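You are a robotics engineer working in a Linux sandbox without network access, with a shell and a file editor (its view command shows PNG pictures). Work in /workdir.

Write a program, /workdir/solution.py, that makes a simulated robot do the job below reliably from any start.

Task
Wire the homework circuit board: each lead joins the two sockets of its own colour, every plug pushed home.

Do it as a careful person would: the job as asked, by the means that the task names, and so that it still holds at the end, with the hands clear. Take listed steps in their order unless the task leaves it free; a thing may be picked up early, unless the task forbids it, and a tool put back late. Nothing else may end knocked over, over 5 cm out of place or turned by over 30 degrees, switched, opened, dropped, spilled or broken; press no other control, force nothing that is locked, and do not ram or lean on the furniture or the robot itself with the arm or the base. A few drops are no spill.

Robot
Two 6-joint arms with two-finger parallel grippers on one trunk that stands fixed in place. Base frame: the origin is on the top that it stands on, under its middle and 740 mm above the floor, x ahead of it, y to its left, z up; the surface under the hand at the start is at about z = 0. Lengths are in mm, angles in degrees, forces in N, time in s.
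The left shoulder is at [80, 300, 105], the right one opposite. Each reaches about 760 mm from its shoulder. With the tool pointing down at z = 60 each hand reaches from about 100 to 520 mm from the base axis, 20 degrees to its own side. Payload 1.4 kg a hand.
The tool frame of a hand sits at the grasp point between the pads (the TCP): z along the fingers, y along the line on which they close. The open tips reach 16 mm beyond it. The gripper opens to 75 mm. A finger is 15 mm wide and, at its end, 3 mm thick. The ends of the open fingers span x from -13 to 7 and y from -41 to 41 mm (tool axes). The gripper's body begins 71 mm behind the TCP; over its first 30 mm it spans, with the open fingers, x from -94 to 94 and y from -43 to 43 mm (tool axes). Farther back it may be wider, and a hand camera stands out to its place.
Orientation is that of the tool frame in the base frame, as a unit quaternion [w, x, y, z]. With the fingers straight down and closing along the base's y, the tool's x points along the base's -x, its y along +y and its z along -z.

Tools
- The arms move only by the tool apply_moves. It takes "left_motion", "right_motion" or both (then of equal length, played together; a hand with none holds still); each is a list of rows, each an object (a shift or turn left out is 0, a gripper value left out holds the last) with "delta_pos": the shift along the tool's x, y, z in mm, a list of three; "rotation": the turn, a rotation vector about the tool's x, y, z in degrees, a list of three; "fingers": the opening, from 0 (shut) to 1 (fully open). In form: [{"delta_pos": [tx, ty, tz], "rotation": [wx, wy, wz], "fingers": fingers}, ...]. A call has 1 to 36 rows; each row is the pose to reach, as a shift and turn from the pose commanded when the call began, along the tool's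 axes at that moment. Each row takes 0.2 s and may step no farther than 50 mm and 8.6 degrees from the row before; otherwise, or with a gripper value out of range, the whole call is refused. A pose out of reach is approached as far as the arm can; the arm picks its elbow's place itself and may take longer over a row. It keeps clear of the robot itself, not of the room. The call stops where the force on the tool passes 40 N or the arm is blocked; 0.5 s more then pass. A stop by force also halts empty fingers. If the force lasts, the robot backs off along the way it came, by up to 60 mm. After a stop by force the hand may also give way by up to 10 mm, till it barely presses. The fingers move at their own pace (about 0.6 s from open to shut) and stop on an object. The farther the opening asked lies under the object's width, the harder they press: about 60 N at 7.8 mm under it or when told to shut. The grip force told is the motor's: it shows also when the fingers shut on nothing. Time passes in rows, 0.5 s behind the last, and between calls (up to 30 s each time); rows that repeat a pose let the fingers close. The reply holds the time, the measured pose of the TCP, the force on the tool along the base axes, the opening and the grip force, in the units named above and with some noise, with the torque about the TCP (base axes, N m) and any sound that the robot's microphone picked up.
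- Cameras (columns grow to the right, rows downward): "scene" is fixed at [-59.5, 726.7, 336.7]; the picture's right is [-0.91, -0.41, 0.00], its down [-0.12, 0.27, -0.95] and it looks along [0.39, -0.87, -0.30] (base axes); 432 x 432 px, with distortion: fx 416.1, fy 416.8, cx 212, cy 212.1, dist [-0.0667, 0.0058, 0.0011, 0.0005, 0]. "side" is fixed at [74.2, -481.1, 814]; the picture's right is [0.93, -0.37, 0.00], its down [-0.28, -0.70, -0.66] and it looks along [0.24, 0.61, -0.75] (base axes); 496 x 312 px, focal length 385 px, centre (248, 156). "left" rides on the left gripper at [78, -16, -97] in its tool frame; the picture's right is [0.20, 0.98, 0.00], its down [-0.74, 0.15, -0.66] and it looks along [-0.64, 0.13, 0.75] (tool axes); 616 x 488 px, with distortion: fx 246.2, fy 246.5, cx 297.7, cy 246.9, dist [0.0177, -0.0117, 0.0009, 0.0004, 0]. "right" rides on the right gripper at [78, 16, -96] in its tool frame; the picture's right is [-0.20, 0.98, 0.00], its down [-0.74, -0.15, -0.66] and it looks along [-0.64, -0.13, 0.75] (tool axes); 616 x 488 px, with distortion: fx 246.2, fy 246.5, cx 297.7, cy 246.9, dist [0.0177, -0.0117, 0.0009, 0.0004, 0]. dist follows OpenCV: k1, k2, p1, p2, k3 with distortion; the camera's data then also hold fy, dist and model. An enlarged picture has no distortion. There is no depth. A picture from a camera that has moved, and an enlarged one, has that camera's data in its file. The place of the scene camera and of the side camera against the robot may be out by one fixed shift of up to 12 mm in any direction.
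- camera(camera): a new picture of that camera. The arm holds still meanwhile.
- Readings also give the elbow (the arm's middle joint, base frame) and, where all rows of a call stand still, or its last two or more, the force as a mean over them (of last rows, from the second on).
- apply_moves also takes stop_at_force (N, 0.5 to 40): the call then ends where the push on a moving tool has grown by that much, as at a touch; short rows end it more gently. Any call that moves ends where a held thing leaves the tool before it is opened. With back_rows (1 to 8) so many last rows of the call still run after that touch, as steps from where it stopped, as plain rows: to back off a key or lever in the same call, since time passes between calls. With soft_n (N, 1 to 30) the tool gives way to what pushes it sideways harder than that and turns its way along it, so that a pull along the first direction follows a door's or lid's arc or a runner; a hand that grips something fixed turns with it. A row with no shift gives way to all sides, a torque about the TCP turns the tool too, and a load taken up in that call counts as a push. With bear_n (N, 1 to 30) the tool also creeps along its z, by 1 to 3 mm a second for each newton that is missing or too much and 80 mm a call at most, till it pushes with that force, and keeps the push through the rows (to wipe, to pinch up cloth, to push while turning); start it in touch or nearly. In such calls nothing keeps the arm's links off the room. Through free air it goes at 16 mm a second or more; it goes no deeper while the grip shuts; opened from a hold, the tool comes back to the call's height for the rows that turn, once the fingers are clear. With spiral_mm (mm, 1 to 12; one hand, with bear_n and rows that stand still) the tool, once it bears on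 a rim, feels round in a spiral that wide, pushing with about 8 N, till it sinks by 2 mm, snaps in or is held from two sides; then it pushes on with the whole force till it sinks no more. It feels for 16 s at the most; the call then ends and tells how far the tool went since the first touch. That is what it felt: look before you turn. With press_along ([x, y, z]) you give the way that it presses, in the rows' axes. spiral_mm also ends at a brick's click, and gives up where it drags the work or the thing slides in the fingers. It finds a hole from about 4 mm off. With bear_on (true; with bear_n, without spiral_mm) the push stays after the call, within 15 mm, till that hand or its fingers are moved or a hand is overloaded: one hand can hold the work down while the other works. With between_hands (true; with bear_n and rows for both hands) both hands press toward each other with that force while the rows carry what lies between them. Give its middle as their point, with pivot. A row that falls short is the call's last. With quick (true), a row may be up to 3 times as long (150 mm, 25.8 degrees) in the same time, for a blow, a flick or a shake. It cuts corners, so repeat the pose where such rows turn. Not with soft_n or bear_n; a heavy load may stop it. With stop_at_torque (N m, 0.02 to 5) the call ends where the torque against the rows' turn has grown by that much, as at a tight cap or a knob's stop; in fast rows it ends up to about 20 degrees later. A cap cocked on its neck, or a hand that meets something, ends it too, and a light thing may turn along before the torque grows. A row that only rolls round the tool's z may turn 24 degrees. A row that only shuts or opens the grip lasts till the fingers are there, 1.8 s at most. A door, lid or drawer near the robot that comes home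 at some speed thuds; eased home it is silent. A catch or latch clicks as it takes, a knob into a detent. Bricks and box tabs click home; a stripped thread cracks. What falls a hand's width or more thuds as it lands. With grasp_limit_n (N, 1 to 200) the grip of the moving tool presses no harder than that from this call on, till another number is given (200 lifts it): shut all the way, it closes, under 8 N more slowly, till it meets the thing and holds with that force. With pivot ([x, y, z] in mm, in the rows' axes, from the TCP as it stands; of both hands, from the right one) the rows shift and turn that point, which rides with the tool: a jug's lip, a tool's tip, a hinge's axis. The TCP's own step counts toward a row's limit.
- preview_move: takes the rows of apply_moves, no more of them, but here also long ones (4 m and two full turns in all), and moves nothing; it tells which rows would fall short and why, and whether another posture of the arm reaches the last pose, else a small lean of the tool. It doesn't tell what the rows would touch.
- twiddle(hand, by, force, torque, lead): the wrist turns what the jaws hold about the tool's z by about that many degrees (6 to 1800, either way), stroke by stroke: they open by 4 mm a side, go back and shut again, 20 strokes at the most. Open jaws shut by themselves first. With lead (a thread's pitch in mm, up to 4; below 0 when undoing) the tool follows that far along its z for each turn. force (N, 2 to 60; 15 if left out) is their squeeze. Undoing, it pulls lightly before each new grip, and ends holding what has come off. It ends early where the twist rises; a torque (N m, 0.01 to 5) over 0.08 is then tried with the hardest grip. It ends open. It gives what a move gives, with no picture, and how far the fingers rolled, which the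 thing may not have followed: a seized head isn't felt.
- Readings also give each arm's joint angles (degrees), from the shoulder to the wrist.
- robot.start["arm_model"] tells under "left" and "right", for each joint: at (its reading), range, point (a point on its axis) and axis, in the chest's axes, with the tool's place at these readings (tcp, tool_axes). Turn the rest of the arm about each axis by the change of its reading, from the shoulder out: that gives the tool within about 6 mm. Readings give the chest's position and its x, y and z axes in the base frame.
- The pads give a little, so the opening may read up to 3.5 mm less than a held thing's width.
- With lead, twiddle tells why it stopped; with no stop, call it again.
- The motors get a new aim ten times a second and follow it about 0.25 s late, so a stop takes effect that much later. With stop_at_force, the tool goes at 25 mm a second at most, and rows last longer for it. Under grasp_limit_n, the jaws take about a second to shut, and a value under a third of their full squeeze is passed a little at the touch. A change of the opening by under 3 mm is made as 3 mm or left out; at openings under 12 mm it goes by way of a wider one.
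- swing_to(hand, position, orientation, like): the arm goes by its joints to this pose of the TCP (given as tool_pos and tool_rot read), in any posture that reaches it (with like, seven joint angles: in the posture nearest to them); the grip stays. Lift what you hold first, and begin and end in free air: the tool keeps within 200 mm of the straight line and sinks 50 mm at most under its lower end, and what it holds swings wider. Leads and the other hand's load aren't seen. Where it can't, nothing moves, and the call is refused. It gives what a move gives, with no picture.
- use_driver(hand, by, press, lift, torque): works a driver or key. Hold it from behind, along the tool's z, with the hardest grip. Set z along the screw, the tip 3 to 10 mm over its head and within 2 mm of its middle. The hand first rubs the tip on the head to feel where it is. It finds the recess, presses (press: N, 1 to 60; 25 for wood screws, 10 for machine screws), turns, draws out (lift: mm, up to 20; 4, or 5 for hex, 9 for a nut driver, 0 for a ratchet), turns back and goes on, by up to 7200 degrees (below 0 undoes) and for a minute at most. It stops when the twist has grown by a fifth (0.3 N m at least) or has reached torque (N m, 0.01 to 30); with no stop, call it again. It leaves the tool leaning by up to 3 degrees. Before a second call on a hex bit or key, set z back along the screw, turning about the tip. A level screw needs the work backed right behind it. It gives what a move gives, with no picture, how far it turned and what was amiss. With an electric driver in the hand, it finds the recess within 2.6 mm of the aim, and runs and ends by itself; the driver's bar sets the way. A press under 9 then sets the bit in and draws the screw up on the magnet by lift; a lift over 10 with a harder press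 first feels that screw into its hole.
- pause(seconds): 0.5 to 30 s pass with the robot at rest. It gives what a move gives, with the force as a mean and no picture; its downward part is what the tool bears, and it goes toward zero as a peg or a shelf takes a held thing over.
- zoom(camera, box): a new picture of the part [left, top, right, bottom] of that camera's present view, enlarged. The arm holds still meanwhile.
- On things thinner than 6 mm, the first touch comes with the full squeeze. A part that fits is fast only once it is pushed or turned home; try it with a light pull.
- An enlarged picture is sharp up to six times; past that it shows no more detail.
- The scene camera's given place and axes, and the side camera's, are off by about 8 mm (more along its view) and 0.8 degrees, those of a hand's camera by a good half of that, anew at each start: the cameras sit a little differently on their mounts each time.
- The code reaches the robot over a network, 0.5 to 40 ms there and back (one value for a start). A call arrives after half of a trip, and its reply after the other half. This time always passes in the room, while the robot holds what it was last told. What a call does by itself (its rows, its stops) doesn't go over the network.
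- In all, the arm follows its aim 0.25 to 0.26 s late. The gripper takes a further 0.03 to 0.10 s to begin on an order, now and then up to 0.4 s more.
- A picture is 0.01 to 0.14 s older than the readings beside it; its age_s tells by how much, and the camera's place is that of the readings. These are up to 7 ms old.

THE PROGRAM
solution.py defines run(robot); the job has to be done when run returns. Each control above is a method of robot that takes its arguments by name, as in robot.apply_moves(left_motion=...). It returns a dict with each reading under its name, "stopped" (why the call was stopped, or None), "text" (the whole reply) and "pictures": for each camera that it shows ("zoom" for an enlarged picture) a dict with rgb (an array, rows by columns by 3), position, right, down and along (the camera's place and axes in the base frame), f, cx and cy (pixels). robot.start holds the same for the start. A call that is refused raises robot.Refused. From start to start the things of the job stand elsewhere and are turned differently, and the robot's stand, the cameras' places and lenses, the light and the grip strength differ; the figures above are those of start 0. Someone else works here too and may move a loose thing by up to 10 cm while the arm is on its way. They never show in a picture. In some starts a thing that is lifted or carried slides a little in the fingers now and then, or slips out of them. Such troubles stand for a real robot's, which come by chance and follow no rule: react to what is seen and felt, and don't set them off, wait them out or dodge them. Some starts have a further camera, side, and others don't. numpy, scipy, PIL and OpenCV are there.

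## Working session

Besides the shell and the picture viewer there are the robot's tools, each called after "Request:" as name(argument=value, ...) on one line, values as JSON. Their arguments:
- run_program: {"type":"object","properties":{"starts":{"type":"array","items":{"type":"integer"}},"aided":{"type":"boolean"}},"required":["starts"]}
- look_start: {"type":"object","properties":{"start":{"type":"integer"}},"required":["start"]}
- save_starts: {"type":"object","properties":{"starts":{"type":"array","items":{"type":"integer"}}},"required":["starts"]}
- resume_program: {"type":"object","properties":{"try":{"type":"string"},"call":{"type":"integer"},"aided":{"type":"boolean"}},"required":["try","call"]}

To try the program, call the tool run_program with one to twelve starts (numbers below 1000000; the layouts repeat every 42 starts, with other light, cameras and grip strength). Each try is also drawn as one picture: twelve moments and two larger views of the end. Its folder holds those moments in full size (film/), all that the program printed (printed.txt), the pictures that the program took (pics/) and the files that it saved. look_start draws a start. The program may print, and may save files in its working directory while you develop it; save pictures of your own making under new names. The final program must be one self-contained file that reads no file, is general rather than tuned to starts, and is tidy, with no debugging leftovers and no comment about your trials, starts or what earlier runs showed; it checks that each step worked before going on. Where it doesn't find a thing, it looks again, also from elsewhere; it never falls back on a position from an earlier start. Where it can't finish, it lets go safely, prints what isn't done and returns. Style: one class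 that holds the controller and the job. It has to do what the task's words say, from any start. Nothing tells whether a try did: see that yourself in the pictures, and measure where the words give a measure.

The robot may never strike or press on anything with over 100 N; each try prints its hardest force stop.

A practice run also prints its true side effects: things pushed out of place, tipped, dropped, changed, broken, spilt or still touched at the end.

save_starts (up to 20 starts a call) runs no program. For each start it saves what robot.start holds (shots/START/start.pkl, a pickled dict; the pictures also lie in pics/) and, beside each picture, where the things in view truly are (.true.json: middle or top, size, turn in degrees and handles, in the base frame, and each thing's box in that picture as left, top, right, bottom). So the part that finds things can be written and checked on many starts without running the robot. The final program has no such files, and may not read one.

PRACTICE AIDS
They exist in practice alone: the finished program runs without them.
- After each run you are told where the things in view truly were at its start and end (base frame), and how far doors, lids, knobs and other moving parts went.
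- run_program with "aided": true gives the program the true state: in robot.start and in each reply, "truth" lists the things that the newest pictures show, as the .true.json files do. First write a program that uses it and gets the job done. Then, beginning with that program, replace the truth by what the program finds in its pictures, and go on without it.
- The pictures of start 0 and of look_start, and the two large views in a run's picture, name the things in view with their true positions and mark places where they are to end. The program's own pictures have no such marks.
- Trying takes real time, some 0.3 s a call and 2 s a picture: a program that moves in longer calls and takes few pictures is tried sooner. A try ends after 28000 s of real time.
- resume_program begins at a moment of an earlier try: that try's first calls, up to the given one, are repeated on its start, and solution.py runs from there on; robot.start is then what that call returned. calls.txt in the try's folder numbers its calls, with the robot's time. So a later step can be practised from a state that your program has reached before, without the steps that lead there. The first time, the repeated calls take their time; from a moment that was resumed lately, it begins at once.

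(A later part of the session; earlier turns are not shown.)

```bash
cd /workdir && cat src/80_handle.py src/90_job.py
```

```text
    # ------------------------------------------------------------------ handling plugs

    def touch_down(self, hand, pos, rot):
        """Lowers a hand till it rests lightly on what lies at about the height of this pose."""
        self.move(hand, pos - 3 * self.UP, rot, stride=8.0)
        for depth in (6.0, 9.0, 12.0):
            if self.lag(hand)[2] > 2.8:
                break
            self.follow(hand, [self.solve(hand, pos - depth * self.UP, rot)[0]], start=self.aims[hand])
        rest = np.r_[pos[:2], self.pose(hand)[0][2]]
        self.follow(hand, [self.solve(hand, rest, rot)[0]], start=self.aims[hand])

    def pick(self, grip):
        """Takes a lying plug between the fingertips and lifts it."""
        hand, plug = grip.hand, grip.plug

        def pose(height):
            pos, rot = self.grip_pose(plug.centre, self.bearing(plug.axis) + grip.flip, grip.tilt, grip.ahead)
            return pos + height * self.UP, rot

        self.park(self.other(hand))
        self.travel(hand, *pose(45.0), lowest=90.0, opening=60.0)
        seen = self.inspect(hand, plug, 45.0)
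        if seen is None or abs(seen.axis @ plug.axis) < 0.9 or np.linalg.norm(seen.centre - plug.centre) > 15:
            raise self.Trouble(f"the {plug.colour} plug is not where it was seen")
        seen.axis *= np.sign(seen.axis @ plug.axis)
        plug = seen
        self.move(hand, *pose(16.0), opening=grip.opening)
        view = self.close_look(hand, plug.centre, 32.0)
        seen = self.fit_lying(view, plug.colour, plug.centre, plug.axis)
        if seen.support > 0.6:
            plug = seen
        self.touch_down(hand, *pose(0.0))
        self.hints = [hint for hint in self.hints if hint.colour != plug.colour]
        pos, rot = self.pose(hand)
        self.set_jaws(hand, 0.0)
        sight = plug.centre - view.origin
        centre = view.origin + sight * (pos[2] + (self.FINGER_OUTLINE @ rot[2]).min() + self.RADIUS - view.origin[2]) / sight[2]
        self.held = SimpleNamespace(hand=hand, colour=plug.colour, centre=(centre - pos) @ rot * (1, 0, 1), plan=grip,
                                    axis=self.unit(plug.axis * (1, 1, 0) @ rot * (1, 0, 1)), measured=False, index=None)
        if not 9.0 < self.width(hand) < 13.0:
            self.let_go()
            raise self.Trouble(f"the fingers did not close on the {plug.colour} plug alone")
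        self.shift(hand, 45 * self.UP)
        self.check_held()

    def check_held(self):
        if self.width(self.held.hand) < 7.5:
            colour, self.held = self.held.colour, None
            raise self.Trouble(f"the {colour} plug slipped out of the fingers")

    def let_go(self):
        """Opens the fingers a little and takes them off the plug."""
        hand, self.held = self.held.hand, None
        self.set_jaws(hand, 24.0)
        pos, rot = self.pose(hand)
        self.move(hand, pos + 30 * self.UP - 15 * rot[:, 2], rot)

    def lay_down(self, pos, rot):
        """Lays the held plug on the table, with the tool at this pose."""
        grip = self.held
        self.travel(grip.hand, pos + 35 * self.UP, rot, lowest=90.0, stride=25.0)
        self.check_held()
        self.touch_down(grip.hand, pos, rot)
        self.let_go()
        self.hints.append(SimpleNamespace(colour=grip.colour, centre=pos + rot @ grip.centre, score=2.0))

    def hold_board(self, push):
        """Presses the board down on the table with the other hand's shut fingers."""
        hand, rot, corner = push.holder, push.rot, self.FINGER_OUTLINE[2]
        origin, axes = self.panel()
        pos = origin + axes @ push.spot - rot @ corner
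        self.travel(hand, pos + 30 * self.UP, rot, lowest=150.0, opening=0.0)
        self.holder = hand
        self.touch_down(hand, pos, rot)
        rest = self.joints(hand)
        for share in (0.4, 1.0):
            self.exert(hand, -share * push.force * rot[2], corner, rest)
            if np.linalg.norm((self.pose(hand)[0] - pos) * (1, 1, 0.5)) > 8 + 10 * share:
                raise self.Trouble("the holding hand did not come to rest on the board")

    def free_board(self):
        if self.holder:
            hand, self.holder = self.holder, None
            self.relax(hand)
            self.shift(hand, 30 * self.UP)
            self.park(hand)

    def locate_socket(self, hand, index):
        """Looks at the panel, which may have been moved, and gives the place of a socket."""
        view = self.snap(hand)
        self.loosen_panel(3.0, 1.0)
        fit = self.see_panel(view, search=True)
        if fit is None:
            raise self.Trouble("the panel is not to be seen")
        return self.seen_socket(view, fit, index)

    def depth(self, grip, socket):
        """How far the pin of the held plug has gone past the panel's face."""
        pos, rot = self.pose(grip.hand)
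        return (pos + rot @ self.tip(grip) - socket) @ self.panel()[1][:, 0]

    def bring_to_socket(self):
        """Carries the held plug in front of a free socket of its colour, and gives the plan for pushing it in."""
        grip, hand = self.held, self.held.hand
        for _ in range(3):
            holds = self.hold_options(self.other(hand))
            plans = [self.plan_push(grip, index, holds) for index in self.free_sockets(grip.colour)]
            if not any(plans):
                raise self.Trouble(f"the {grip.colour} plug cannot be pushed in as it is held")
            push = min(filter(None, plans), key=lambda plan: plan.cost)
            planned = self.socket(push.index)
            stands = [self.socket_pose(grip, planned + rise * self.UP, gap, push.roll, dip)
                      for gap, rise, dip in ((70, 8, 30), (55, 5, 30), (45, 0, 35), (45, 15, 20), (30, 15, 0))]
            stand = next((stand for stand in stands if self.solve(hand, *stand)[1] > 3), stands[-1])
            self.travel(hand, *stand, lowest=90.0, stride=25.0)
            self.check_held()
            slid = self.see_held(grip)
            if np.linalg.norm(self.locate_socket(hand, push.index) - planned) < 10 and slid < 7:
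                return push
        raise self.Trouble("the board or the held plug keeps moving")

    def peck(self, push, socket):
        """Sets the pin of the held plug lightly against this place on the panel. Gives how deep it went."""
        grip, hand = self.held, self.held.hand
        for gap in (5.0, 3.0):
            self.move(hand, *self.socket_pose(grip, socket, gap, push.roll), stride=4.0)
        route = [self.solve(hand, *self.socket_pose(grip, socket, gap, push.roll))[0] for gap in (-2.0, -10.0)]
        self.follow(hand, route, stride=3.0)
        self.depth(grip, socket)
        self.exert(hand, 4.0 * grip.axis, self.tip(grip), route[-1])
        return self.depth(grip, socket)

    def plug_in(self, push):
        """Guides the pin of the held plug into its socket, feeling round if need be, and pushes it home."""
        grip, hand = self.held, self.held.hand
        socket = self.socket(push.index)
        self.move(hand, *self.socket_pose(grip, socket, 18.0, push.roll))
        for across, rise in ((0, 0), (0, 0), (0, 2), (0, -2), (2, 0), (-2, 0), (0, 4), (0, -4)):
            self.check_held()
            self.see_held(grip)
            self.move(hand, *self.socket_pose(grip, socket, 10.0, push.roll), stride=6.0)
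            socket = self.locate_socket(hand, push.index)
            if self.peck(push, socket + self.panel()[1] @ (0, across, rise)) > 4.0:
                grip.index = push.index
                if self.push_home(socket):
                    return
                grip.index = None
            self.relax(hand)
            self.shift(hand, -(max(self.depth(grip, socket), 0) + 13) * self.panel()[1][:, 0], stride=5.0)
        raise self.Trouble(f"the {grip.colour} plug did not go into its socket")

    def push_home(self, socket):
        """Pushes the held plug straight in, harder step by step. Gives whether it snapped in or is deep enough."""
        grip, hand, normal = self.held, self.held.hand, self.panel()[1][:, 0]
        pos, rot = self.pose(hand)
        full = self.TIP - self.FRONT
        home = self.solve(hand, pos + max(full - self.depth(grip, socket), 0.0) * normal, rot)[0]
        most = self.strength(hand, home, normal @ rot, self.tip(grip))
        for force in self.PUSH_FORCES:
            self.exert(hand, min(force, most) * normal @ rot, self.tip(grip), home)
            snapped = "snap" in str(self.reading.get("heard"))
            if self.depth(grip, socket) > full + 14 or snapped or force > most:
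                break
        self.relax(hand)
        return snapped or self.depth(grip, self.locate_socket(hand, grip.index)) > full - 3

    # ------------------------------------------------------------------ the job

    def wire(self, colour):
        """Puts one more plug of a colour into a socket, or lays it down so that this can be done next."""
        grip = self.plan(self.find_plugs(colour))
        self.pick(grip)
        if grip.landing:
            self.lay_down(*grip.landing)
            return
        push = self.bring_to_socket()
        self.hold_board(push)
        self.plug_in(push)
        self.set_jaws(grip.hand, 24.0)
        self.free_board()
        self.let_go()
        self.seated.add(push.index)
        self.check_sockets([push.index])

    def check_sockets(self, indices):
        """Looks at plugs that were put in. Gives how far each stands off the panel."""
        view = self.overlook(np.mean([self.socket(i) for i in indices], axis=0) - 20 * self.panel()[1][:, 0], 140.0)
        fit = view and self.fit_panel(view, *self.panel())
        return {index: self.standoff(view, fit, index) for index in indices}

    def recover(self):
        """Leaves both hands empty and clear after a step that failed."""
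        for hand in self.HANDS:
            self.relax(hand)
        self.free_board()
        if self.held and self.held.index is None:
            grip = self.held.plan
            pos, rot = self.pose(grip.hand)
            grip.plug.centre, grip.plug.axis = pos + rot @ self.held.centre, rot @ self.held.axis
            if self.plan_landing(grip, self.landings(grip.plug, self.plan_pushes(grip.plug.colour))):
                self.lay_down(*grip.landing)
        if self.held:
            self.let_go()

    def next_colour(self):
        """A lead that is half done comes first; leads that gave trouble wait."""
        order = ("black", "red", "blue", "yellow")
        wanted = [colour for colour in order if self.free_sockets(colour)]
        return min(wanted, key=lambda colour: (self.setbacks[colour] // 3, len(self.free_sockets(colour))), default=None)

    def prepare(self):
        for hand in self.HANDS:
            self.leave_start(hand)
        for hand in self.HANDS[::-1]:
            self.park(self.other(hand))
            self.calibrate(hand)

    def run(self):
        self.prepare()
        for _ in range(30):
            colour = self.next_colour()
            if colour is None:
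                break
            try:
                self.wire(colour)
            except self.Trouble as trouble:
                print(trouble)
                self.setbacks[colour] += 1
                self.recover()
        for hand in self.HANDS:
            self.park(hand)


def run(robot):
    BoardWirer(robot).run()
```

```bash
cd /workdir && cat src/30_camera.py src/40_panel.py
```

```text
    # ------------------------------------------------------------------ cameras

    @staticmethod
    def told_pose(picture):
        axes = np.array([picture["right"], picture["down"], picture["along"]]).T
        return np.array(picture["position"]), Rotation.from_matrix(axes).as_matrix()

    def read_mount(self, hand):
        """The place and axes of a hand's camera in its tool frame, as the robot tells them."""
        pos, rot = self.read_pose(hand)
        place, axes = self.told_pose(self.robot.start["pictures"][hand])
        return (place - pos) @ rot, rot.T @ axes

    def snap(self, hand, box=None):
        """A picture of a hand's camera, or of a part of its view, with the posture it was taken in."""
        if box is None:
            data = self.robot.camera(camera=hand)["pictures"][hand]
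        else:
            data = self.robot.zoom(camera=hand, box=[int(round(edge)) for edge in box])["pictures"]["zoom"]
        place, axes = self.told_pose(data)
        rot = axes @ self.mounts[hand][1].T
        pos = place - rot @ self.mounts[hand][0]
        view = self.make_view(hand, data, self.inverse(hand, pos, rot, self.joints(hand))[0])
        view.log = np.log(view.rgb.astype(np.float32) + 8)
        return view

    def make_view(self, hand, data, joints):
        lens = np.array([[data["f"], 0, data["cx"]], [0, data.get("fy", data["f"]), data["cy"]], [0, 0, 1.0]])
        return self.place_view(SimpleNamespace(hand=hand, rgb=np.asarray(data["rgb"]), opening=self.width(hand), lens=lens,
                                               dist=np.array(data.get("dist", np.zeros(5)), float), joints=joints))

    def close_look(self, hand, point, reach, board=True):
        """An enlarged and painted view of what lies within reach of a point."""
        wide = self.make_view(hand, self.robot.start["pictures"][hand], self.joints(hand))
        size, distance = np.array(wide.rgb.shape[1::-1]), np.linalg.norm(point - wide.origin)
        half = np.clip(reach * wide.lens[0, 0] / distance, 41, 200) * size / size[1]
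        middle = np.clip(self.project(wide, point), half, size - half)
        return self.paint(self.snap(hand, np.r_[middle - half, middle + half]), distance, board)

    def camera_in_tool(self, hand, state=None):
        error, (place, axes) = self.errors(hand, state), self.mounts[hand]
        return place + axes @ error.camera_shift, self.turn(error.camera_turn) @ axes

    def camera_pose(self, hand, joints, state=None):
        pos, rot = self.true_pose(hand, joints, state)
        place, axes = self.camera_in_tool(hand, state)
        return pos + rot @ place, rot @ axes

    def place_view(self, view):
        """Gives a view its true pose by the present calibration."""
        view.origin, view.axes = self.camera_pose(view.hand, view.joints)
        view.tool = self.true_pose(view.hand, view.joints)
        return view

    @staticmethod
    def pixels(view, points):
        """Pixels of points given in the camera's frame."""
        depth = np.maximum(points[..., 2], 1e-3)
        x, y = points[..., 0] / depth, points[..., 1] / depth
        k1, k2, p1, p2, k3 = view.dist
        r2 = np.minimum(x * x + y * y, 3.0)
        gain = 1 + r2 * (k1 + r2 * (k2 + r2 * k3))
        u = x * gain + 2 * p1 * x * y + p2 * (r2 + 2 * x * x)
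        v = y * gain + 2 * p2 * x * y + p1 * (r2 + 2 * y * y)
        return np.stack([view.lens[0, 0] * u + view.lens[0, 2], view.lens[1, 1] * v + view.lens[1, 2]], -1)

    def project(self, view, points):
        return self.pixels(view, (points - view.origin) @ view.axes)

    @staticmethod
    def inside(view, pixels, margin=1):
        height, width = view.rgb.shape[:2]
        return ((pixels > margin) & (pixels < (width - 1 - margin, height - 1 - margin))).all(-1)

    @staticmethod
    def sample(image, pixels):
        grid = np.clip(pixels.reshape(-1, pixels.shape[-2], 2), -9, 9000).astype(np.float32)
        values = cv2.remap(image, grid[..., 0], grid[..., 1], cv2.INTER_LINEAR, borderMode=cv2.BORDER_REPLICATE)
        return values.reshape(pixels.shape[:-1] + image.shape[2:])

    @staticmethod
    def tint(log):
        """Redness, blueness and lightness from the logarithms of the colour channels."""
        return np.stack([log[..., 0] - log[..., 1], log[..., 2] - log[..., 1], 0.7 * log.mean(-1)], -1)

    def paint_tint(self, name):
        return self.tint(np.log(np.array(self.PAINT[name], np.float32) + 8))

    # ------------------------------------------------------------------ the panel

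    def panel_outline(self):
        """Points on the rims of the discs and on the frame lines, with what is expected across them."""
        points, normals, discs = [], [], []
        for index, centre in enumerate(self.SOCKETS):
            for angle in np.arange(24) * np.pi / 12:
                normal = np.array([0, np.cos(angle), np.sin(angle)])
                points.append(centre + self.DISC_RADIUS * normal), normals.append(normal), discs.append(index)
            for across in np.linspace(-14, 14, 5):
                for height in self.FRAME_LINES:
                    points.append(centre + (0, across, height)), normals.append(self.UP), discs.append(-1)
        discs = np.array(discs)
        contrast = [self.paint_tint(name) - self.paint_tint("panel") for name in self.SOCKET_COLOURS]
        channels = [{"yellow": 2, "blue": 0}.get(name, 1) for name in self.SOCKET_COLOURS]
        return SimpleNamespace(points=np.array(points), normals=np.array(normals), discs=discs,
                               contrast=np.array(contrast + [self.UP])[discs], channel=np.array(channels + [1])[discs])

    def panel_guesses(self, view, distances, yaws):
        """The best places for the row of discs, by matching it on upright planes in front of the camera."""
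        step = 4
        across, up = np.meshgrid(np.arange(-168.0, 169.0), np.arange(20.0, -21.0, -1))
        row = np.zeros(across.shape + (3,), np.float32) + self.paint_tint("panel")
        for centre, name in zip(self.SOCKETS, self.SOCKET_COLOURS):
            row[np.hypot(across + centre[1], up) < self.DISC_RADIUS] = self.paint_tint(name)
        row = cv2.GaussianBlur(row, (0, 0), step / 2)[::step, ::step].copy()
        image = cv2.GaussianBlur(self.tint(view.log), (0, 0), 1)
        across, up = np.meshgrid(np.arange(-480, 481, step), np.arange(64, -65, -step))
        plane = np.stack([0 * across, -across, up], -1)
        guesses = []
        for yaw in yaws:
            axes = self.turn([0, 0, yaw])
            for distance in distances:
                points = np.r_[view.origin[:2], self.SOCKET_HEIGHT] + (plane + (distance, 0, 0)) @ axes.T
                scores = cv2.matchTemplate(self.sample(image, self.project(view, points)), row, cv2.TM_CCOEFF_NORMED)
                _, score, _, (column, line) = cv2.minMaxLoc(scores)
                guesses.append((score, points[line + row.shape[0] // 2, column + row.shape[1] // 2], axes))
        return [guess[1:] for guess in sorted(guesses, key=lambda guess: -guess[0])[:6]]

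    def panel_edges(self, view, origin, axes, reach):
        """Seeks each outline point within reach of its place; gives which were found, and their rays."""
        outline, gap = self.outline, 6
        offsets = np.arange(-reach - 2, reach + 2.01, 0.25)
        points = (outline.points[:, None] + offsets[:, None] * outline.normals[:, None]) @ axes.T + origin
        pixels = self.pixels(view, points)
        found = (self.inside(view, pixels) & (points[..., 2] > 20)).all(1)
        logs, rows = self.sample(view.log, pixels), np.arange(len(points))
        grey = logs[rows, :, outline.channel]
        inner, outer = self.tint(logs[:, :-2 * gap]), self.tint(logs[:, 2 * gap:])
        pale = (np.abs(outer[..., 0]) < 0.35) & (np.abs(outer[..., 1] + 0.1) < 0.45)
        size = np.linalg.norm(outline.contrast, axis=1, keepdims=True)
        along = ((inner - outer) * outline.contrast[:, None]).sum(-1) / size
        right_colour = (along > 0.8 * np.linalg.norm(inner - outer, axis=-1)) & (along > 0.25 * size)
        rise = np.exp(grey[:, gap + 2:2 - gap]) - np.exp(grey[:, gap - 2:-gap - 2])
        before, middle, after = grey[:, :-2 * gap], grey[:, gap:-gap], grey[:, 2 * gap:]
        dark_line = (np.minimum(before, after) - middle > 0.04) & (np.abs(before - after) < 0.25)
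        scores = pale * np.where(outline.discs[:, None] >= 0, right_colour * rise,
                                 dark_line * ((before + after) / 2 - middle))
        peak, best = scores.argmax(1), scores.max(1)
        weights = np.maximum(scores - 0.6 * best[:, None], 0) * (np.abs(np.arange(scores.shape[1]) - peak[:, None]) <= gap)
        offset = weights @ offsets[gap:-gap] / (weights.sum(1) + 1e-9)
        found &= (best > 0) & (peak > 0) & (peak < scores.shape[1] - 1)
        return found, (outline.points + offset[:, None] * outline.normals) @ axes.T + origin

    def fit_panel(self, view, origin, axes):
        """Fits the panel's pose in the camera's frame, from a guess in the base frame."""
        outline, pivot = self.outline, np.array([0.0, 0.0, 150.0])
        origin, axes = (origin - view.origin) @ view.axes, view.axes.T @ axes
        prior = np.diag(np.r_[[15.0] * 3, [3.0] * 3] ** -2)

        def moved(change):
            turn = self.turn(change[3:])
            return turn @ (origin - pivot) + pivot + change[:3], turn @ axes

        def misses(change, rays, chosen):
            centre, frame = moved(change)
            eye, rays, discs = -centre @ frame, rays[chosen] @ frame, outline.discs[chosen]
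            hits = eye - rays * eye[0] / rays[:, :1]
            return np.where(discs >= 0, np.linalg.norm(hits - self.SOCKETS[discs], axis=1) - self.DISC_RADIUS,
                            hits[:, 2] - outline.points[chosen, 2])

        change = np.zeros(6)
        for reach in (8.0, 5.0, 3.0, 1.5):
            found, rays = self.panel_edges(view, *moved(change), reach)
            chosen = found & ((outline.discs >= 0) | (reach <= 3))
            if chosen.sum() < 20:
                return None
            for step in range(5):
                miss, jac = self.jacobian(lambda c: misses(c, rays, chosen), change)
                weights = 4 / (1 + (miss / max(0.3, reach / (2 + step))) ** 2) ** 2
                information = jac.T @ (jac * weights[:, None])
                change -= np.linalg.solve(information + prior, jac.T @ (weights * miss) + prior @ change)
        good = np.flatnonzero(chosen)[np.abs(misses(change, rays, chosen)) < 0.6]
        rims = np.bincount(outline.discs[good] + 1, minlength=9)[1:]
        if (rims >= 10).sum() < 2 or len(good) < max(45, 0.6 * chosen.sum()):
            return None
        centre, frame = moved(change)
        return SimpleNamespace(origin=centre, axes=frame, pivot=pivot, support=len(good), rims=rims,
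                               cov=np.linalg.inv(information / 2 + prior))

    def search_panel(self, view):
        """Finds the panel anywhere in a view; three discs must be there, as two colours occur twice."""
        fits = [self.fit_panel(view, *guess)
                for guess in self.panel_guesses(view, 110 * 1.04 ** np.arange(40), range(-42, 43, 6))]
        fits = [fit for fit in fits if fit and (fit.rims >= 10).sum() >= 3]
        return max(fits, key=lambda fit: fit.support, default=None)

    # ------------------------------------------------------------------ calibration

    def absorb(self, mismatch, noise):
        """Updates the calibration and the panel's pose so that a mismatch goes toward zero."""
        state = self.state
        for _ in range(2):
            miss, jac = self.jacobian(mismatch, state)
            gain = self.cov @ jac.T @ np.linalg.inv(jac @ self.cov @ jac.T + noise)
            state = self.state - gain @ (miss + jac @ (self.state - state))
        self.state, self.cov = state, self.cov - gain @ jac @ self.cov

    def loosen_panel(self, shift, turn):
        """Allows for the board having moved on the table."""
        self.cov[[-4, -3, -1], [-4, -3, -1]] += np.array([shift, shift, turn]) ** 2

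    def see_panel(self, view, search=False):
        """Measures the panel in a view and learns from it. Gives the fit, or None if it is not seen."""
        fit = self.fit_panel(view, *self.panel()) if self.board_known else None
        if search and (fit is None or fit.support < 90):
            fit = max(filter(None, [fit, self.search_panel(view)]), key=lambda f: f.support, default=None)
        if fit is None:
            return None

        def mismatch(state):
            eye, eye_axes = self.camera_pose(view.hand, view.joints, state)
            origin, axes = self.panel(state)
            turn = eye_axes.T @ axes @ fit.axes.T
            shift = (origin - eye) @ eye_axes - fit.pivot - turn @ (fit.origin - fit.pivot)
            return np.r_[shift, self.turn_vector(turn)]

        noise = fit.cov + np.diag(np.r_[[0.8] * 3, [0.25] * 3] ** 2)
        miss, jac = self.jacobian(mismatch, self.state)
        if not self.board_known or miss @ np.linalg.solve(jac @ self.cov @ jac.T + noise, miss) > 30:
            seen = view.origin + view.axes @ fit.origin
            self.state[[-4, -3, -1]] = *seen[:2], self.bearing(view.axes @ fit.axes[:, 0])
            self.loosen_panel(50.0, 10.0)
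        self.absorb(mismatch, noise)
        self.board_known = True
        self.place_view(view)
        return fit

    def see_fingers(self, views):
        """Places the camera against the fingers, by the outline that stays the same in several views."""
        view = views[0]
        corners = self.FINGER_OUTLINE + (0, view.opening / 2, 0)
        pieces = [a + (b - a) * (np.arange(count)[:, None] + 0.5) / count
                  for a, b, count in zip(corners, corners[1:], (14, 6, 2, 12, 6))]
        ways = np.repeat(self.unit(np.diff(corners, axis=0)), [len(piece) for piece in pieces], axis=0)
        points = np.vstack(pieces + [piece * (1, -1, 1) for piece in pieces])
        ways = np.vstack([ways, ways * (-1, 1, -1)])
        greys = [cv2.GaussianBlur(seen.log.mean(-1), (0, 0), 0.7) for seen in views]
        slopes = np.median(np.gradient(greys, axis=(2, 1)), axis=1).transpose(1, 2, 0).astype(np.float32)

        def expected(state, shift=0.0):
            place, axes = self.camera_in_tool(view.hand, state)
            return self.pixels(view, (points + shift - place) @ axes)

        normals = self.unit(expected(self.state, 0.1 * ways) - expected(self.state))[:, ::-1] * (1, -1)
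        axes, steps = self.camera_in_tool(view.hand)[1], np.arange(-10, 10.1, 0.5)
        shifts = np.array([axes @ (x, y, z) for x in steps for y in steps for z in (-6, -3, 0, 3, 6)])
        trials = expected(self.state, shifts[:, None])
        pixels = trials[np.minimum((self.sample(slopes, trials) * normals).sum(-1), 0.08).sum(-1).argmax()]
        offsets = np.arange(-2.5, 2.51, 0.25)
        rise = (self.sample(slopes, pixels[:, None] + offsets[:, None] * normals[:, None]) * normals[:, None]).sum(-1)
        weights = np.maximum(rise - 0.6 * rise.max(1, keepdims=True), 0) + 1e-9
        edges = pixels + (weights @ offsets / weights.sum(1))[:, None] * normals
        clear = rise.max(1) > 0.03
        if clear.mean() < 0.7:
            return False
        self.absorb(lambda state: ((expected(state) - edges) * normals).sum(1)[clear], np.eye(clear.sum()) * 0.8 ** 2)
        return True

    def find_board(self, hand):
        """Looks for the board from one high place after another."""
        side = 1 if hand == "left" else -1
        for x, y, z, heading in ((250, 150, 215, -8), (210, 60, 200, 5), (230, 260, 215, -25), (190, 200, 190, 0)):
            pos = np.array([x, side * y, z], float)
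            self.travel(hand, pos, self.attitude(side * heading + (side < 0) * 12, 36), lowest=150.0)
            view = self.snap(hand)
            if self.see_panel(view, search=True):
                return view
        raise self.Trouble("the board is not to be seen")

    def calibrate(self, hand):
        """Views the panel in varied postures to learn the arm's joint offsets and the camera's place."""
        side = 1 if hand == "left" else -1
        views = [self.find_board(hand)]
        # Each stand: distance in front of the panel, place along it, height, heading and tilt.
        stands = [(130, -60, 130, 10, 15), (100, -40, 110, 35, 38), (150, 110, 120, -35, 8),
                  (90, 120, 110, -25, 42), (110, 40, 90, 0, 30), (160, 0, 150, 30, 25)]
        for ahead, along, height, heading, tilt in stands:
            origin, axes = self.panel()
            rot = self.attitude(self.state[-1] + side * heading, tilt)
            for nearer in range(0, 200, 25):
                pos = origin * (1, 1, 0) + axes @ (-ahead, side * (along + nearer), height)
                if self.solve(hand, pos, rot)[1] > 4 and self.clearance(pos, rot, self.FULL_OPENING) > 25:
                    self.travel(hand, pos, rot)
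                    views.append(self.snap(hand))
                    self.see_panel(views[-1], search=len(views) < 4)
                    break
        if len(views) < 3 or not self.see_fingers(views):
            raise self.Trouble(f"the {hand} camera does not show its fingers")
        return [self.place_view(view) for view in views]

    def leave_start(self, hand):
        """Rises clear of anything on the table, then draws back."""
        pos, rot = self.pose(hand)
        self.move(hand, np.r_[pos[:2], 142.0], rot @ self.turn([0, -3, 0]), opening=self.FULL_OPENING)
        self.move(hand, np.array([pos[0] - 40, pos[1], 185.0]), self.attitude(0, 12), stride=25.0)
```

```bash
cd /workdir && cat src/60_find.py src/70_plan.py
```

```text
    # ------------------------------------------------------------------ finding plugs

    def overlook(self, point, height=150.0):
        """Takes a camera to where it looks steeply down on a point, and gives its view."""
        heading, tilt, lower, ahead = self.combinations(range(-150, 151, 15), (3, 12), (0, 25, 50), (55, 85, 120))
        rot = self.attitude(heading, tilt)
        pos = point * (1, 1, 0) - ahead[:, None] * self.towards(heading) - rot @ (78, 0, -97) * (1, 1, 0)
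        pos[:, 2] = height - lower
        costs = np.abs(heading - self.state[-1]) / 60 + tilt / 15 + lower / 40 + np.abs(ahead - 85) / 60
        costs = np.where(self.clearance(pos, rot, self.FULL_OPENING) > 18, costs, np.inf)
        costs = [np.where(self.solve(hand, pos, rot)[1] > 4, costs + 0.8 * self.parked(hand), np.inf) for hand in self.HANDS]
        side, best = np.unravel_index(np.argmin(costs), np.shape(costs))
        if not np.isfinite(costs[side][best]):
            return None
        hand = self.HANDS[side]
        self.park(self.other(hand))
        route = self.route_to(hand, self.solve(hand, pos[best], rot[best])[0], 100.0)
        if route is None:
            return None
        self.follow(hand, route, opening=self.FULL_OPENING)
        view = self.snap(hand)
        self.loosen_panel(2.0, 0.7)
        self.see_panel(view)
        return view

    def note_table(self, view):
        """Renews the map of the table and the hints at plugs wherever a view shows the table well."""
        self.paint(view, view.origin[2])

        def shown(points):
            return self.level(view, "black", points)[1] & (self.unit(view.origin - points)[..., 2] > 0.55)

        levels = [self.level(view, colour, self.table_grid + 2 * self.UP)[0] for colour in view.maps]
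        self.mess = np.where(shown(self.table_grid), np.max(levels, axis=0), self.mess)
        found = self.spot_plugs(view)
        self.hints = found + [hint for hint in self.hints if not shown(hint.centre[None])[0] and not any(
            plug.colour == hint.colour and np.linalg.norm(plug.centre - hint.centre) < 20 for plug in found)]
        return found

    def inspect(self, hand, hint, reach=55.0):
        """The plug that a close look shows near a hint, or None."""
        view = self.close_look(hand, hint.centre, reach)
        plugs = [plug for plug in self.spot_plugs(view, [hint.colour])
                 if plug.score > 0.65 and np.linalg.norm(plug.centre - hint.centre) < 28]
        plug = min(plugs, key=lambda plug: np.linalg.norm(plug.centre - hint.centre), default=None)
        if plug:
            plug.view = view
        return plug

    def search_points(self):
        """Places to look down on, one after another, so that the whole table is seen."""
        origin, axes = self.panel()
        before = [origin + axes @ (-120, along, 0) for along in (90, -110)]
        beside = [origin + axes @ (30, along, 0) for along in (260, -260)]
        spread = [(200, 180, 0), (230, -90, 0), (300, 350, 0), (330, -240, 0), (110, 110, 0), (110, -110, 0)]
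        return before + [np.array(point, float) for point in spread] + beside

    def find_plugs(self, colour):
        """Looks round till it has seen loose plugs of a colour from close by."""
        points, visited = self.search_points(), []
        while True:
            hinted = sorted((hint for hint in self.hints if hint.colour == colour), key=lambda hint: -hint.score)
            point = next((point for point in [hint.centre for hint in hinted] + points
                          if all(np.linalg.norm((point - seen)[:2]) > 45 for seen in visited)), None)
            if point is None:
                raise self.Trouble(f"no loose {colour} plug is to be seen")
            visited.append(point)
            view = self.overlook(point)
            if view is None:
                continue
            near = [hint for hint in self.note_table(view)
                    if hint.colour == colour and self.unit(view.origin - hint.centre)[2] > 0.7]
            plugs = [self.inspect(view.hand, hint) for hint in sorted(near, key=lambda hint: -hint.score)[:4]]
            self.hints = [hint for hint in self.hints if not any(hint is seen for seen in near)]
            plugs = sorted(filter(None, plugs), key=lambda plug: -plug.score)[:len(self.free_sockets(colour))]
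            self.hints += plugs
            if plugs:
                return plugs

    def outline_score(self, view, colour, centres, axes):
        """How well the outlines of barrels at these poses match the view."""
        points, normals = self.silhouette(centres, axes, view.origin)
        inner, seen = self.level(view, colour, points - 1.8 * normals)
        outer, free = self.level(view, colour, points + 1.8 * normals)
        return np.where(seen & free, inner - outer, 0.3).mean(-1)

    def rim_contrast(self, view, centres, axes, angles):
        """How sharply the picture changes across the rims of barrel ends, at angles from the side toward the camera."""
        side = self.unit(np.cross(axes, view.origin - centres))[..., None, :]
        angles = np.radians(angles)[:, None]
        outward = np.cos(angles) * np.cross(side, axes[..., None, :]) + np.sin(angles) * side
        inner, outer = (self.sample(view.smooth, self.project(view, centres[..., None, :] + radius * outward))
                        for radius in (self.RADIUS - 0.45, self.RADIUS + 0.25))
        step = np.linalg.norm(inner - outer, axis=-1)
        return (step / (step + 0.25)).mean(-1)

    def see_held(self, grip):
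        """Measures how the plug lies between the fingers. Gives how far its pin was off the expected place."""
        pos, rot = self.pose(grip.hand)
        view = self.close_look(grip.hand, pos + rot @ grip.centre, 26.0, board=False)
        pos, rot = view.tool
        axis, side, tip = rot @ grip.axis, rot[:, 1], self.tip(grip)
        rear = expected = pos + rot @ grip.centre + self.REAR * axis
        sight = self.unit(rear - view.origin)
        ways = np.array([self.unit(np.cross(sight, side)), side, sight])
        for steps in ((np.arange(-9, 9, 0.3), np.arange(-1.8, 1.9, 0.3), range(-6, 7, 3)),
                      (np.arange(-0.4, 0.41, 0.1), np.arange(-0.4, 0.41, 0.1), range(-3, 4))):
            trials = rear + np.stack(self.combinations(*steps), -1) @ ways
            doubt = 0.012 * np.linalg.norm((trials - expected) @ ways.T / (2.5, 1, 2.5), axis=1)
            rear = trials[(self.rim_contrast(view, trials, axis, np.arange(-150, 151, 10)) - doubt).argmax()]
        if grip.measured and abs((rear - expected) @ ways[0]) < 0.5:
            return 0.0
        # The front end is the first sharp edge along the barrel's back.
        axes = self.turn(np.outer(np.arange(-7, -48, -0.25), side)) @ self.unit(sight - side * (sight @ side))
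        contrast = self.rim_contrast(view, rear + (self.FRONT - self.REAR) * axes, axes, np.arange(-30, 31, 5))
        sharpness = contrast - np.r_[contrast[:8], contrast[:-8]]
        passed = np.r_[np.zeros(10), np.maximum.accumulate(sharpness)[:-10]]
        axis = axes[(sharpness - 0.7 * np.maximum(passed, 0.12) - 0.3 * np.linalg.norm(axes - axis, axis=1)).argmax()]
        grip.centre, grip.axis, grip.measured = (rear - self.REAR * axis - pos) @ rot, axis @ rot, True
        return np.linalg.norm(self.tip(grip) - tip)

    def standoff(self, view, panel_fit, index):
        """How far the plug in a socket stands off the panel, by a close look; None if there is no plug."""
        colour, axes = self.SOCKET_COLOURS[index], self.panel()[1]
        socket = self.seen_socket(view, panel_fit, index)
        view = self.close_look(view.hand, socket - 20 * axes[:, 0], 40.0, board=False)

        def place(change):
            gap, across, rise, yaw, pitch = np.moveaxis(change, -1, 0)[..., None]
            axis = self.unit(axes[:, 0] + np.radians(yaw) * axes[:, 1] + np.radians(pitch) * self.UP)
            return socket - (gap + self.FRONT) * axis + across * axes[:, 1] + rise * self.UP, axis

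        trials = np.stack(self.combinations(range(-2, 15), (-2, -1, 0, 1, 2), 0, (-5, 0, 5), 0), -1)
        rough = trials[self.outline_score(view, colour, *place(trials)).argmax()]
        fit = self.fit_plug(view, colour, lambda change: place(rough + change), (3, 1, 0.2, 3, 0.5), (2.5, 1.5))
        return rough[0] + fit.change[0] if fit.support > 0.35 else None

    def seen_socket(self, view, panel_fit, index):
        """The place of a socket as a view shows it, which is truer near the hand than the calibration is."""
        if panel_fit is None:
            return self.socket(index)
        return view.origin + view.axes @ (panel_fit.origin + panel_fit.axes @ self.SOCKETS[index])

    # ------------------------------------------------------------------ planning

    def free_sockets(self, colour):
        return [i for i, name in enumerate(self.SOCKET_COLOURS) if name == colour and i not in self.seated]

    def lead_in_fingers(self, tilt):
        """How far the middle of a gripped barrel should lie ahead of the TCP."""
        return 2.5 + 0.25 * tilt

    def usual_grip(self, hand, colour):
        """A plug in the tool frame as it is taken for pushing."""
        rot = self.attitude(0, self.PUSH_TILT)
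        centre = (self.lead_in_fingers(self.PUSH_TILT), 0, (self.FINGER_OUTLINE @ rot[2]).min() + self.RADIUS) @ rot
        return SimpleNamespace(hand=hand, colour=colour, centre=centre, axis=rot[0])

    def socket_pose(self, grip, socket, gap, roll, dip=0.0):
        """The tool's pose with the pin of a held plug a gap in front of a socket.

        The pin comes in along the camera's line of sight, so that errors in distance do not make it miss.
        """
        normal, tip = self.panel()[1][:, 0], self.tip(grip)
        rot = self.attitude(self.state[-1], np.degrees(np.arctan2(grip.axis[2], -grip.axis[0])), roll)
        rot = self.align(rot @ grip.axis, normal) @ rot
        sight = rot @ (tip - self.camera_in_tool(grip.hand)[0])
        point = socket - gap * normal - np.clip(gap, -2, 8) * (sight / (sight @ normal) - normal)
        rot = self.turn(dip * self.panel()[1][:, 1]) @ rot
        return point - rot @ tip, rot

    def hold_options(self, hand):
        """All the ways in which a hand can press on a bare place of the board's top."""
        origin, axes = self.panel()
        spot, heading, tilt = self.combinations(range(len(self.BARE_SPOTS)), range(-135, 136, 15), range(4, 61, 8))
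        spot, rot = self.BARE_SPOTS[spot.astype(int)], self.attitude(heading, tilt)
        pos = origin + spot @ axes.T - rot @ self.FINGER_OUTLINE[2]
        joints, room = self.solve(hand, pos, rot)
        force = np.minimum(self.strength(hand, joints, -rot[:, 2], self.FINGER_OUTLINE[2]), self.HOLD_FORCE)
        loaded = joints + self.strain(hand, joints, -force[:, None] * rot[:, 2], self.FINGER_OUTLINE[2])
        room = np.minimum.reduce([room, self.room(hand, loaded), self.solve(hand, pos + 30 * self.UP, rot)[1]])
        gap = self.clearance(pos, rot, 0.0, body=False)
        good = (room > 3) & (gap > 6) & (self.clearance(pos + 8 * self.UP, rot, 0.0) > 4)
        cost = (self.HOLD_FORCE - force) / 5 + tilt / 90 + np.maximum(12 - room, 0) / 10 + np.maximum(12 - gap, 0) / 5
        return SimpleNamespace(hand=hand, spot=spot[good], pos=pos[good], rot=rot[good], joints=joints[good],
                               loaded=loaded[good], force=force[good], cost=cost[good])

    def plan_push(self, grip, index, holds):
        """The best way for one hand to push a plug into a socket while the other holds the board, or None."""
        hand, best = grip.hand, None
        for roll in (0.0, -15.0, 15.0, -30.0, 30.0):
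            poses = [self.socket_pose(grip, self.socket(index), gap, roll) for gap in (self.FRONT - self.TIP, 25.0)]
            joints, room = self.solve(hand, *map(np.array, zip(*poses)))
            loaded = joints[0] + self.strain(hand, joints[0], 22.0 * grip.axis, self.tip(grip))
            room = min(room.min(), self.room(hand, loaded))
            if room < 3 or self.clearance(*poses[0], 12.0) < -4 or not len(holds.cost):
                continue
            gaps = np.min([self.arm_gap(holds.hand, mine, theirs) for mine, theirs in
                           ((holds.joints, joints[0]), (holds.joints, joints[1]), (holds.loaded, loaded))], axis=0)
            costs = (holds.cost + np.abs(holds.spot[:, 1] - self.SOCKETS[index, 1]) / 60 + abs(roll) / 40
                     + np.maximum(45 - gaps, 0) / 10 + max(12 - room, 0) / 6 + np.where(gaps > 18, 0, np.inf))
            choice = costs.argmin()
            if costs[choice] < (best.cost if best else np.inf):
                best = SimpleNamespace(hand=hand, index=index, roll=roll, cost=costs[choice], holder=holds.hand,
                                       spot=holds.spot[choice], rot=holds.rot[choice], force=holds.force[choice])
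        return best

    def plan_pushes(self, colour):
        """For each hand that can do it, its best push into a free socket of a colour."""
        pushes = {}
        for hand in self.HANDS:
            holds = self.hold_options(self.other(hand))
            plans = [self.plan_push(self.usual_grip(hand, colour), index, holds) for index in self.free_sockets(colour)]
            if any(plans):
                pushes[hand] = min(filter(None, plans), key=lambda plan: plan.cost)
        return pushes

    def grip_pose(self, centre, heading, tilt, ahead):
        """The tool's pose round a lying barrel, with the fingertips on the table."""
        rot = self.attitude(heading, tilt)
        pos = centre - np.asarray(ahead)[..., None] * self.towards(heading)
        pos[..., 2] = -(rot[..., 2, :] @ self.FINGER_OUTLINE.T).min(-1)
        return pos, rot

    def grip_room(self, hand, pos, rot, opening):
        """The room that the joints and the hand have at these grip poses and above them."""
        room = np.minimum(self.solve(hand, pos, rot)[1], self.solve(hand, pos + 45 * self.UP, rot)[1])
        return room, np.minimum(self.clearance(pos, rot, opening), self.clearance(pos + 45 * self.UP, rot, opening))

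    def crowding(self, plug, pos, rot, opening):
        """How much of the table that the fingertips land on and sweep is taken up by other things."""
        along, across = self.combinations(np.linspace(-2, 6, 5), (-1, -0.85, -0.7, -0.55, 0.55, 0.7, 0.85, 1))
        corner = (pos + rot @ self.FINGER_OUTLINE[2]) * (1, 1, 0) + 2 * self.UP
        side = rot[:, None, :, 1]
        points = (corner[:, None] + along[:, None] * np.cross(side, self.UP)
                  + np.multiply.outer(opening / 2 + 4, across)[..., None] * side)
        sight = self.unit(plug.view.origin - points)
        own = self.segment_distance(points + sight * (4 / sight[..., 2:]), plug, -22, 14) < 7.5
        levels = np.max([self.level(plug.view, colour, points)[0] for colour in plug.view.maps], axis=0)
        return np.where(own, 0, levels).mean(-1)

    def plan_grips(self, plug, hand):
        """The ways in which a hand can take a lying plug, the best first."""
        flip, tilt, offset, opening = self.combinations((0, 180), (2, 12, 22, 30, 35, 40), (-3, 0, 3), (19, 25))
        heading, ahead = self.bearing(plug.axis) + flip, self.lead_in_fingers(tilt) + offset
        pos, rot = self.grip_pose(plug.centre, heading, tilt, ahead)
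        room, gap = self.grip_room(hand, pos, rot, opening)
        direct = (flip == 0) & (tilt >= 30)
        costs = (8 * self.crowding(plug, pos, rot, opening) + np.abs(offset) / 10 + (opening < 25) * 0.3
                 + np.where(direct, np.abs(tilt - self.PUSH_TILT) / 15, tilt / 40) + np.maximum(10 - room, 0) / 6
                 + np.maximum(10 - gap, 0) / 4 + self.dice.random(len(tilt)) * min(self.setbacks[plug.colour], 4))
        return [SimpleNamespace(hand=hand, plug=plug, flip=flip[i], tilt=tilt[i], ahead=ahead[i], opening=opening[i],
                                direct=direct[i], cost=costs[i], landing=None)
                for i in np.argsort(costs) if room[i] > 3 and gap[i] > 2]

    def landings(self, plug, pushes):
        """Free places and headings for a plug, from which a hand can take it for pushing, with their costs."""
        x, y, heading = self.combinations(range(150, 520, 35), range(-270, 430, 35), range(-120, 121, 20))
        centre = np.stack([x, y, 0 * x + self.RADIUS], -1)
        taken = cv2.dilate(np.uint8(self.mess > 0.4), np.ones((3, 3)))
        free = cv2.distanceTransform(1 - taken, cv2.DIST_L2, 5) * self.CELL
        space = free[tuple(np.int32((centre - self.table_grid[0, 0])[:, :2].T / self.CELL))]
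        origin, axes = self.panel()
        good = (self.obstacle_distance(centre) > 65) & ((centre - origin) @ axes[:, 0] < -40)
        for index in self.seated:
            if self.SOCKET_COLOURS[index] == plug.colour:
                good &= np.linalg.norm(centre - self.socket(index), axis=1) < 0.75 * self.CORD_LENGTH
        centre, heading, space = centre[good], heading[good], space[good]
        costs = np.full(len(heading), np.inf)
        for hand, push in pushes.items():
            rooms = [self.solve(hand, *self.grip_pose(centre, heading + spring, self.PUSH_TILT + 0 * heading, 10.0))[1]
                     for spring in (-25, 25)]
            room = np.min(rooms, axis=0)
            costs = np.minimum(costs, np.where(room > 0, np.maximum(14 - room, 0) / 6 + push.cost / 3, np.inf))
        good = np.isfinite(costs)
        costs += np.maximum(35 - space, 0) / 9 + np.linalg.norm(centre - plug.centre, axis=1) / 120
        return centre[good], heading[good], costs[good]

    def plan_landing(self, grip, landings):
        """Completes a grip with the best place where the hand can lay the plug down. Gives whether there is one."""
        centre, heading, costs = landings
        if not len(costs):
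            return False
        hand, plug = grip.hand, grip.plug
        start = self.bearing(plug.axis)
        turn = self.wrap(heading - start)
        heading = heading + np.clip(0.2 * turn, -20, 20)        # the cord springs part of the way back
        pos, rot = self.grip_pose(centre, heading + grip.flip, grip.tilt + 0 * heading, grip.ahead)
        room, gap = self.grip_room(hand, pos, rot, 25.0)
        costs = (costs + np.abs(turn) / 90 + np.maximum(10 - room, 0) / 6 + np.where((room > 3) & (gap > 15), 0, np.inf)
                 + self.dice.random(len(costs)) * min(self.setbacks[plug.colour], 4))
        best = costs.argmin()
        grip.landing, grip.cost = (pos[best], rot[best]), grip.cost + costs[best]
        return np.isfinite(costs[best])

    def plan(self, plugs):
        """The best grip on one of these plugs: for pushing it in if that can be, else for laying it down afresh."""
        pushes = self.plan_pushes(plugs[0].colour)
        grips = [(plug, [self.plan_grips(plug, hand) for hand in self.HANDS]) for plug in plugs]
        direct = [grip for _, lists in grips for options in lists for grip in options if grip.direct and grip.hand in pushes]
        if direct:
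            return min(direct, key=lambda grip: grip.cost + pushes[grip.hand].cost / 3)
        possible = []
        for plug, lists in grips:
            landings = self.landings(plug, pushes)
            for options in lists:
                firsts = [next((grip for grip in options if grip.flip == flip), None) for flip in (0, 180)]
                possible += [grip for grip in firsts if grip and self.plan_landing(grip, landings)]
        if not possible:
            raise self.Trouble(f"no hand can take a {plugs[0].colour} plug where it lies")
        return min(possible, key=lambda grip: grip.cost)
```

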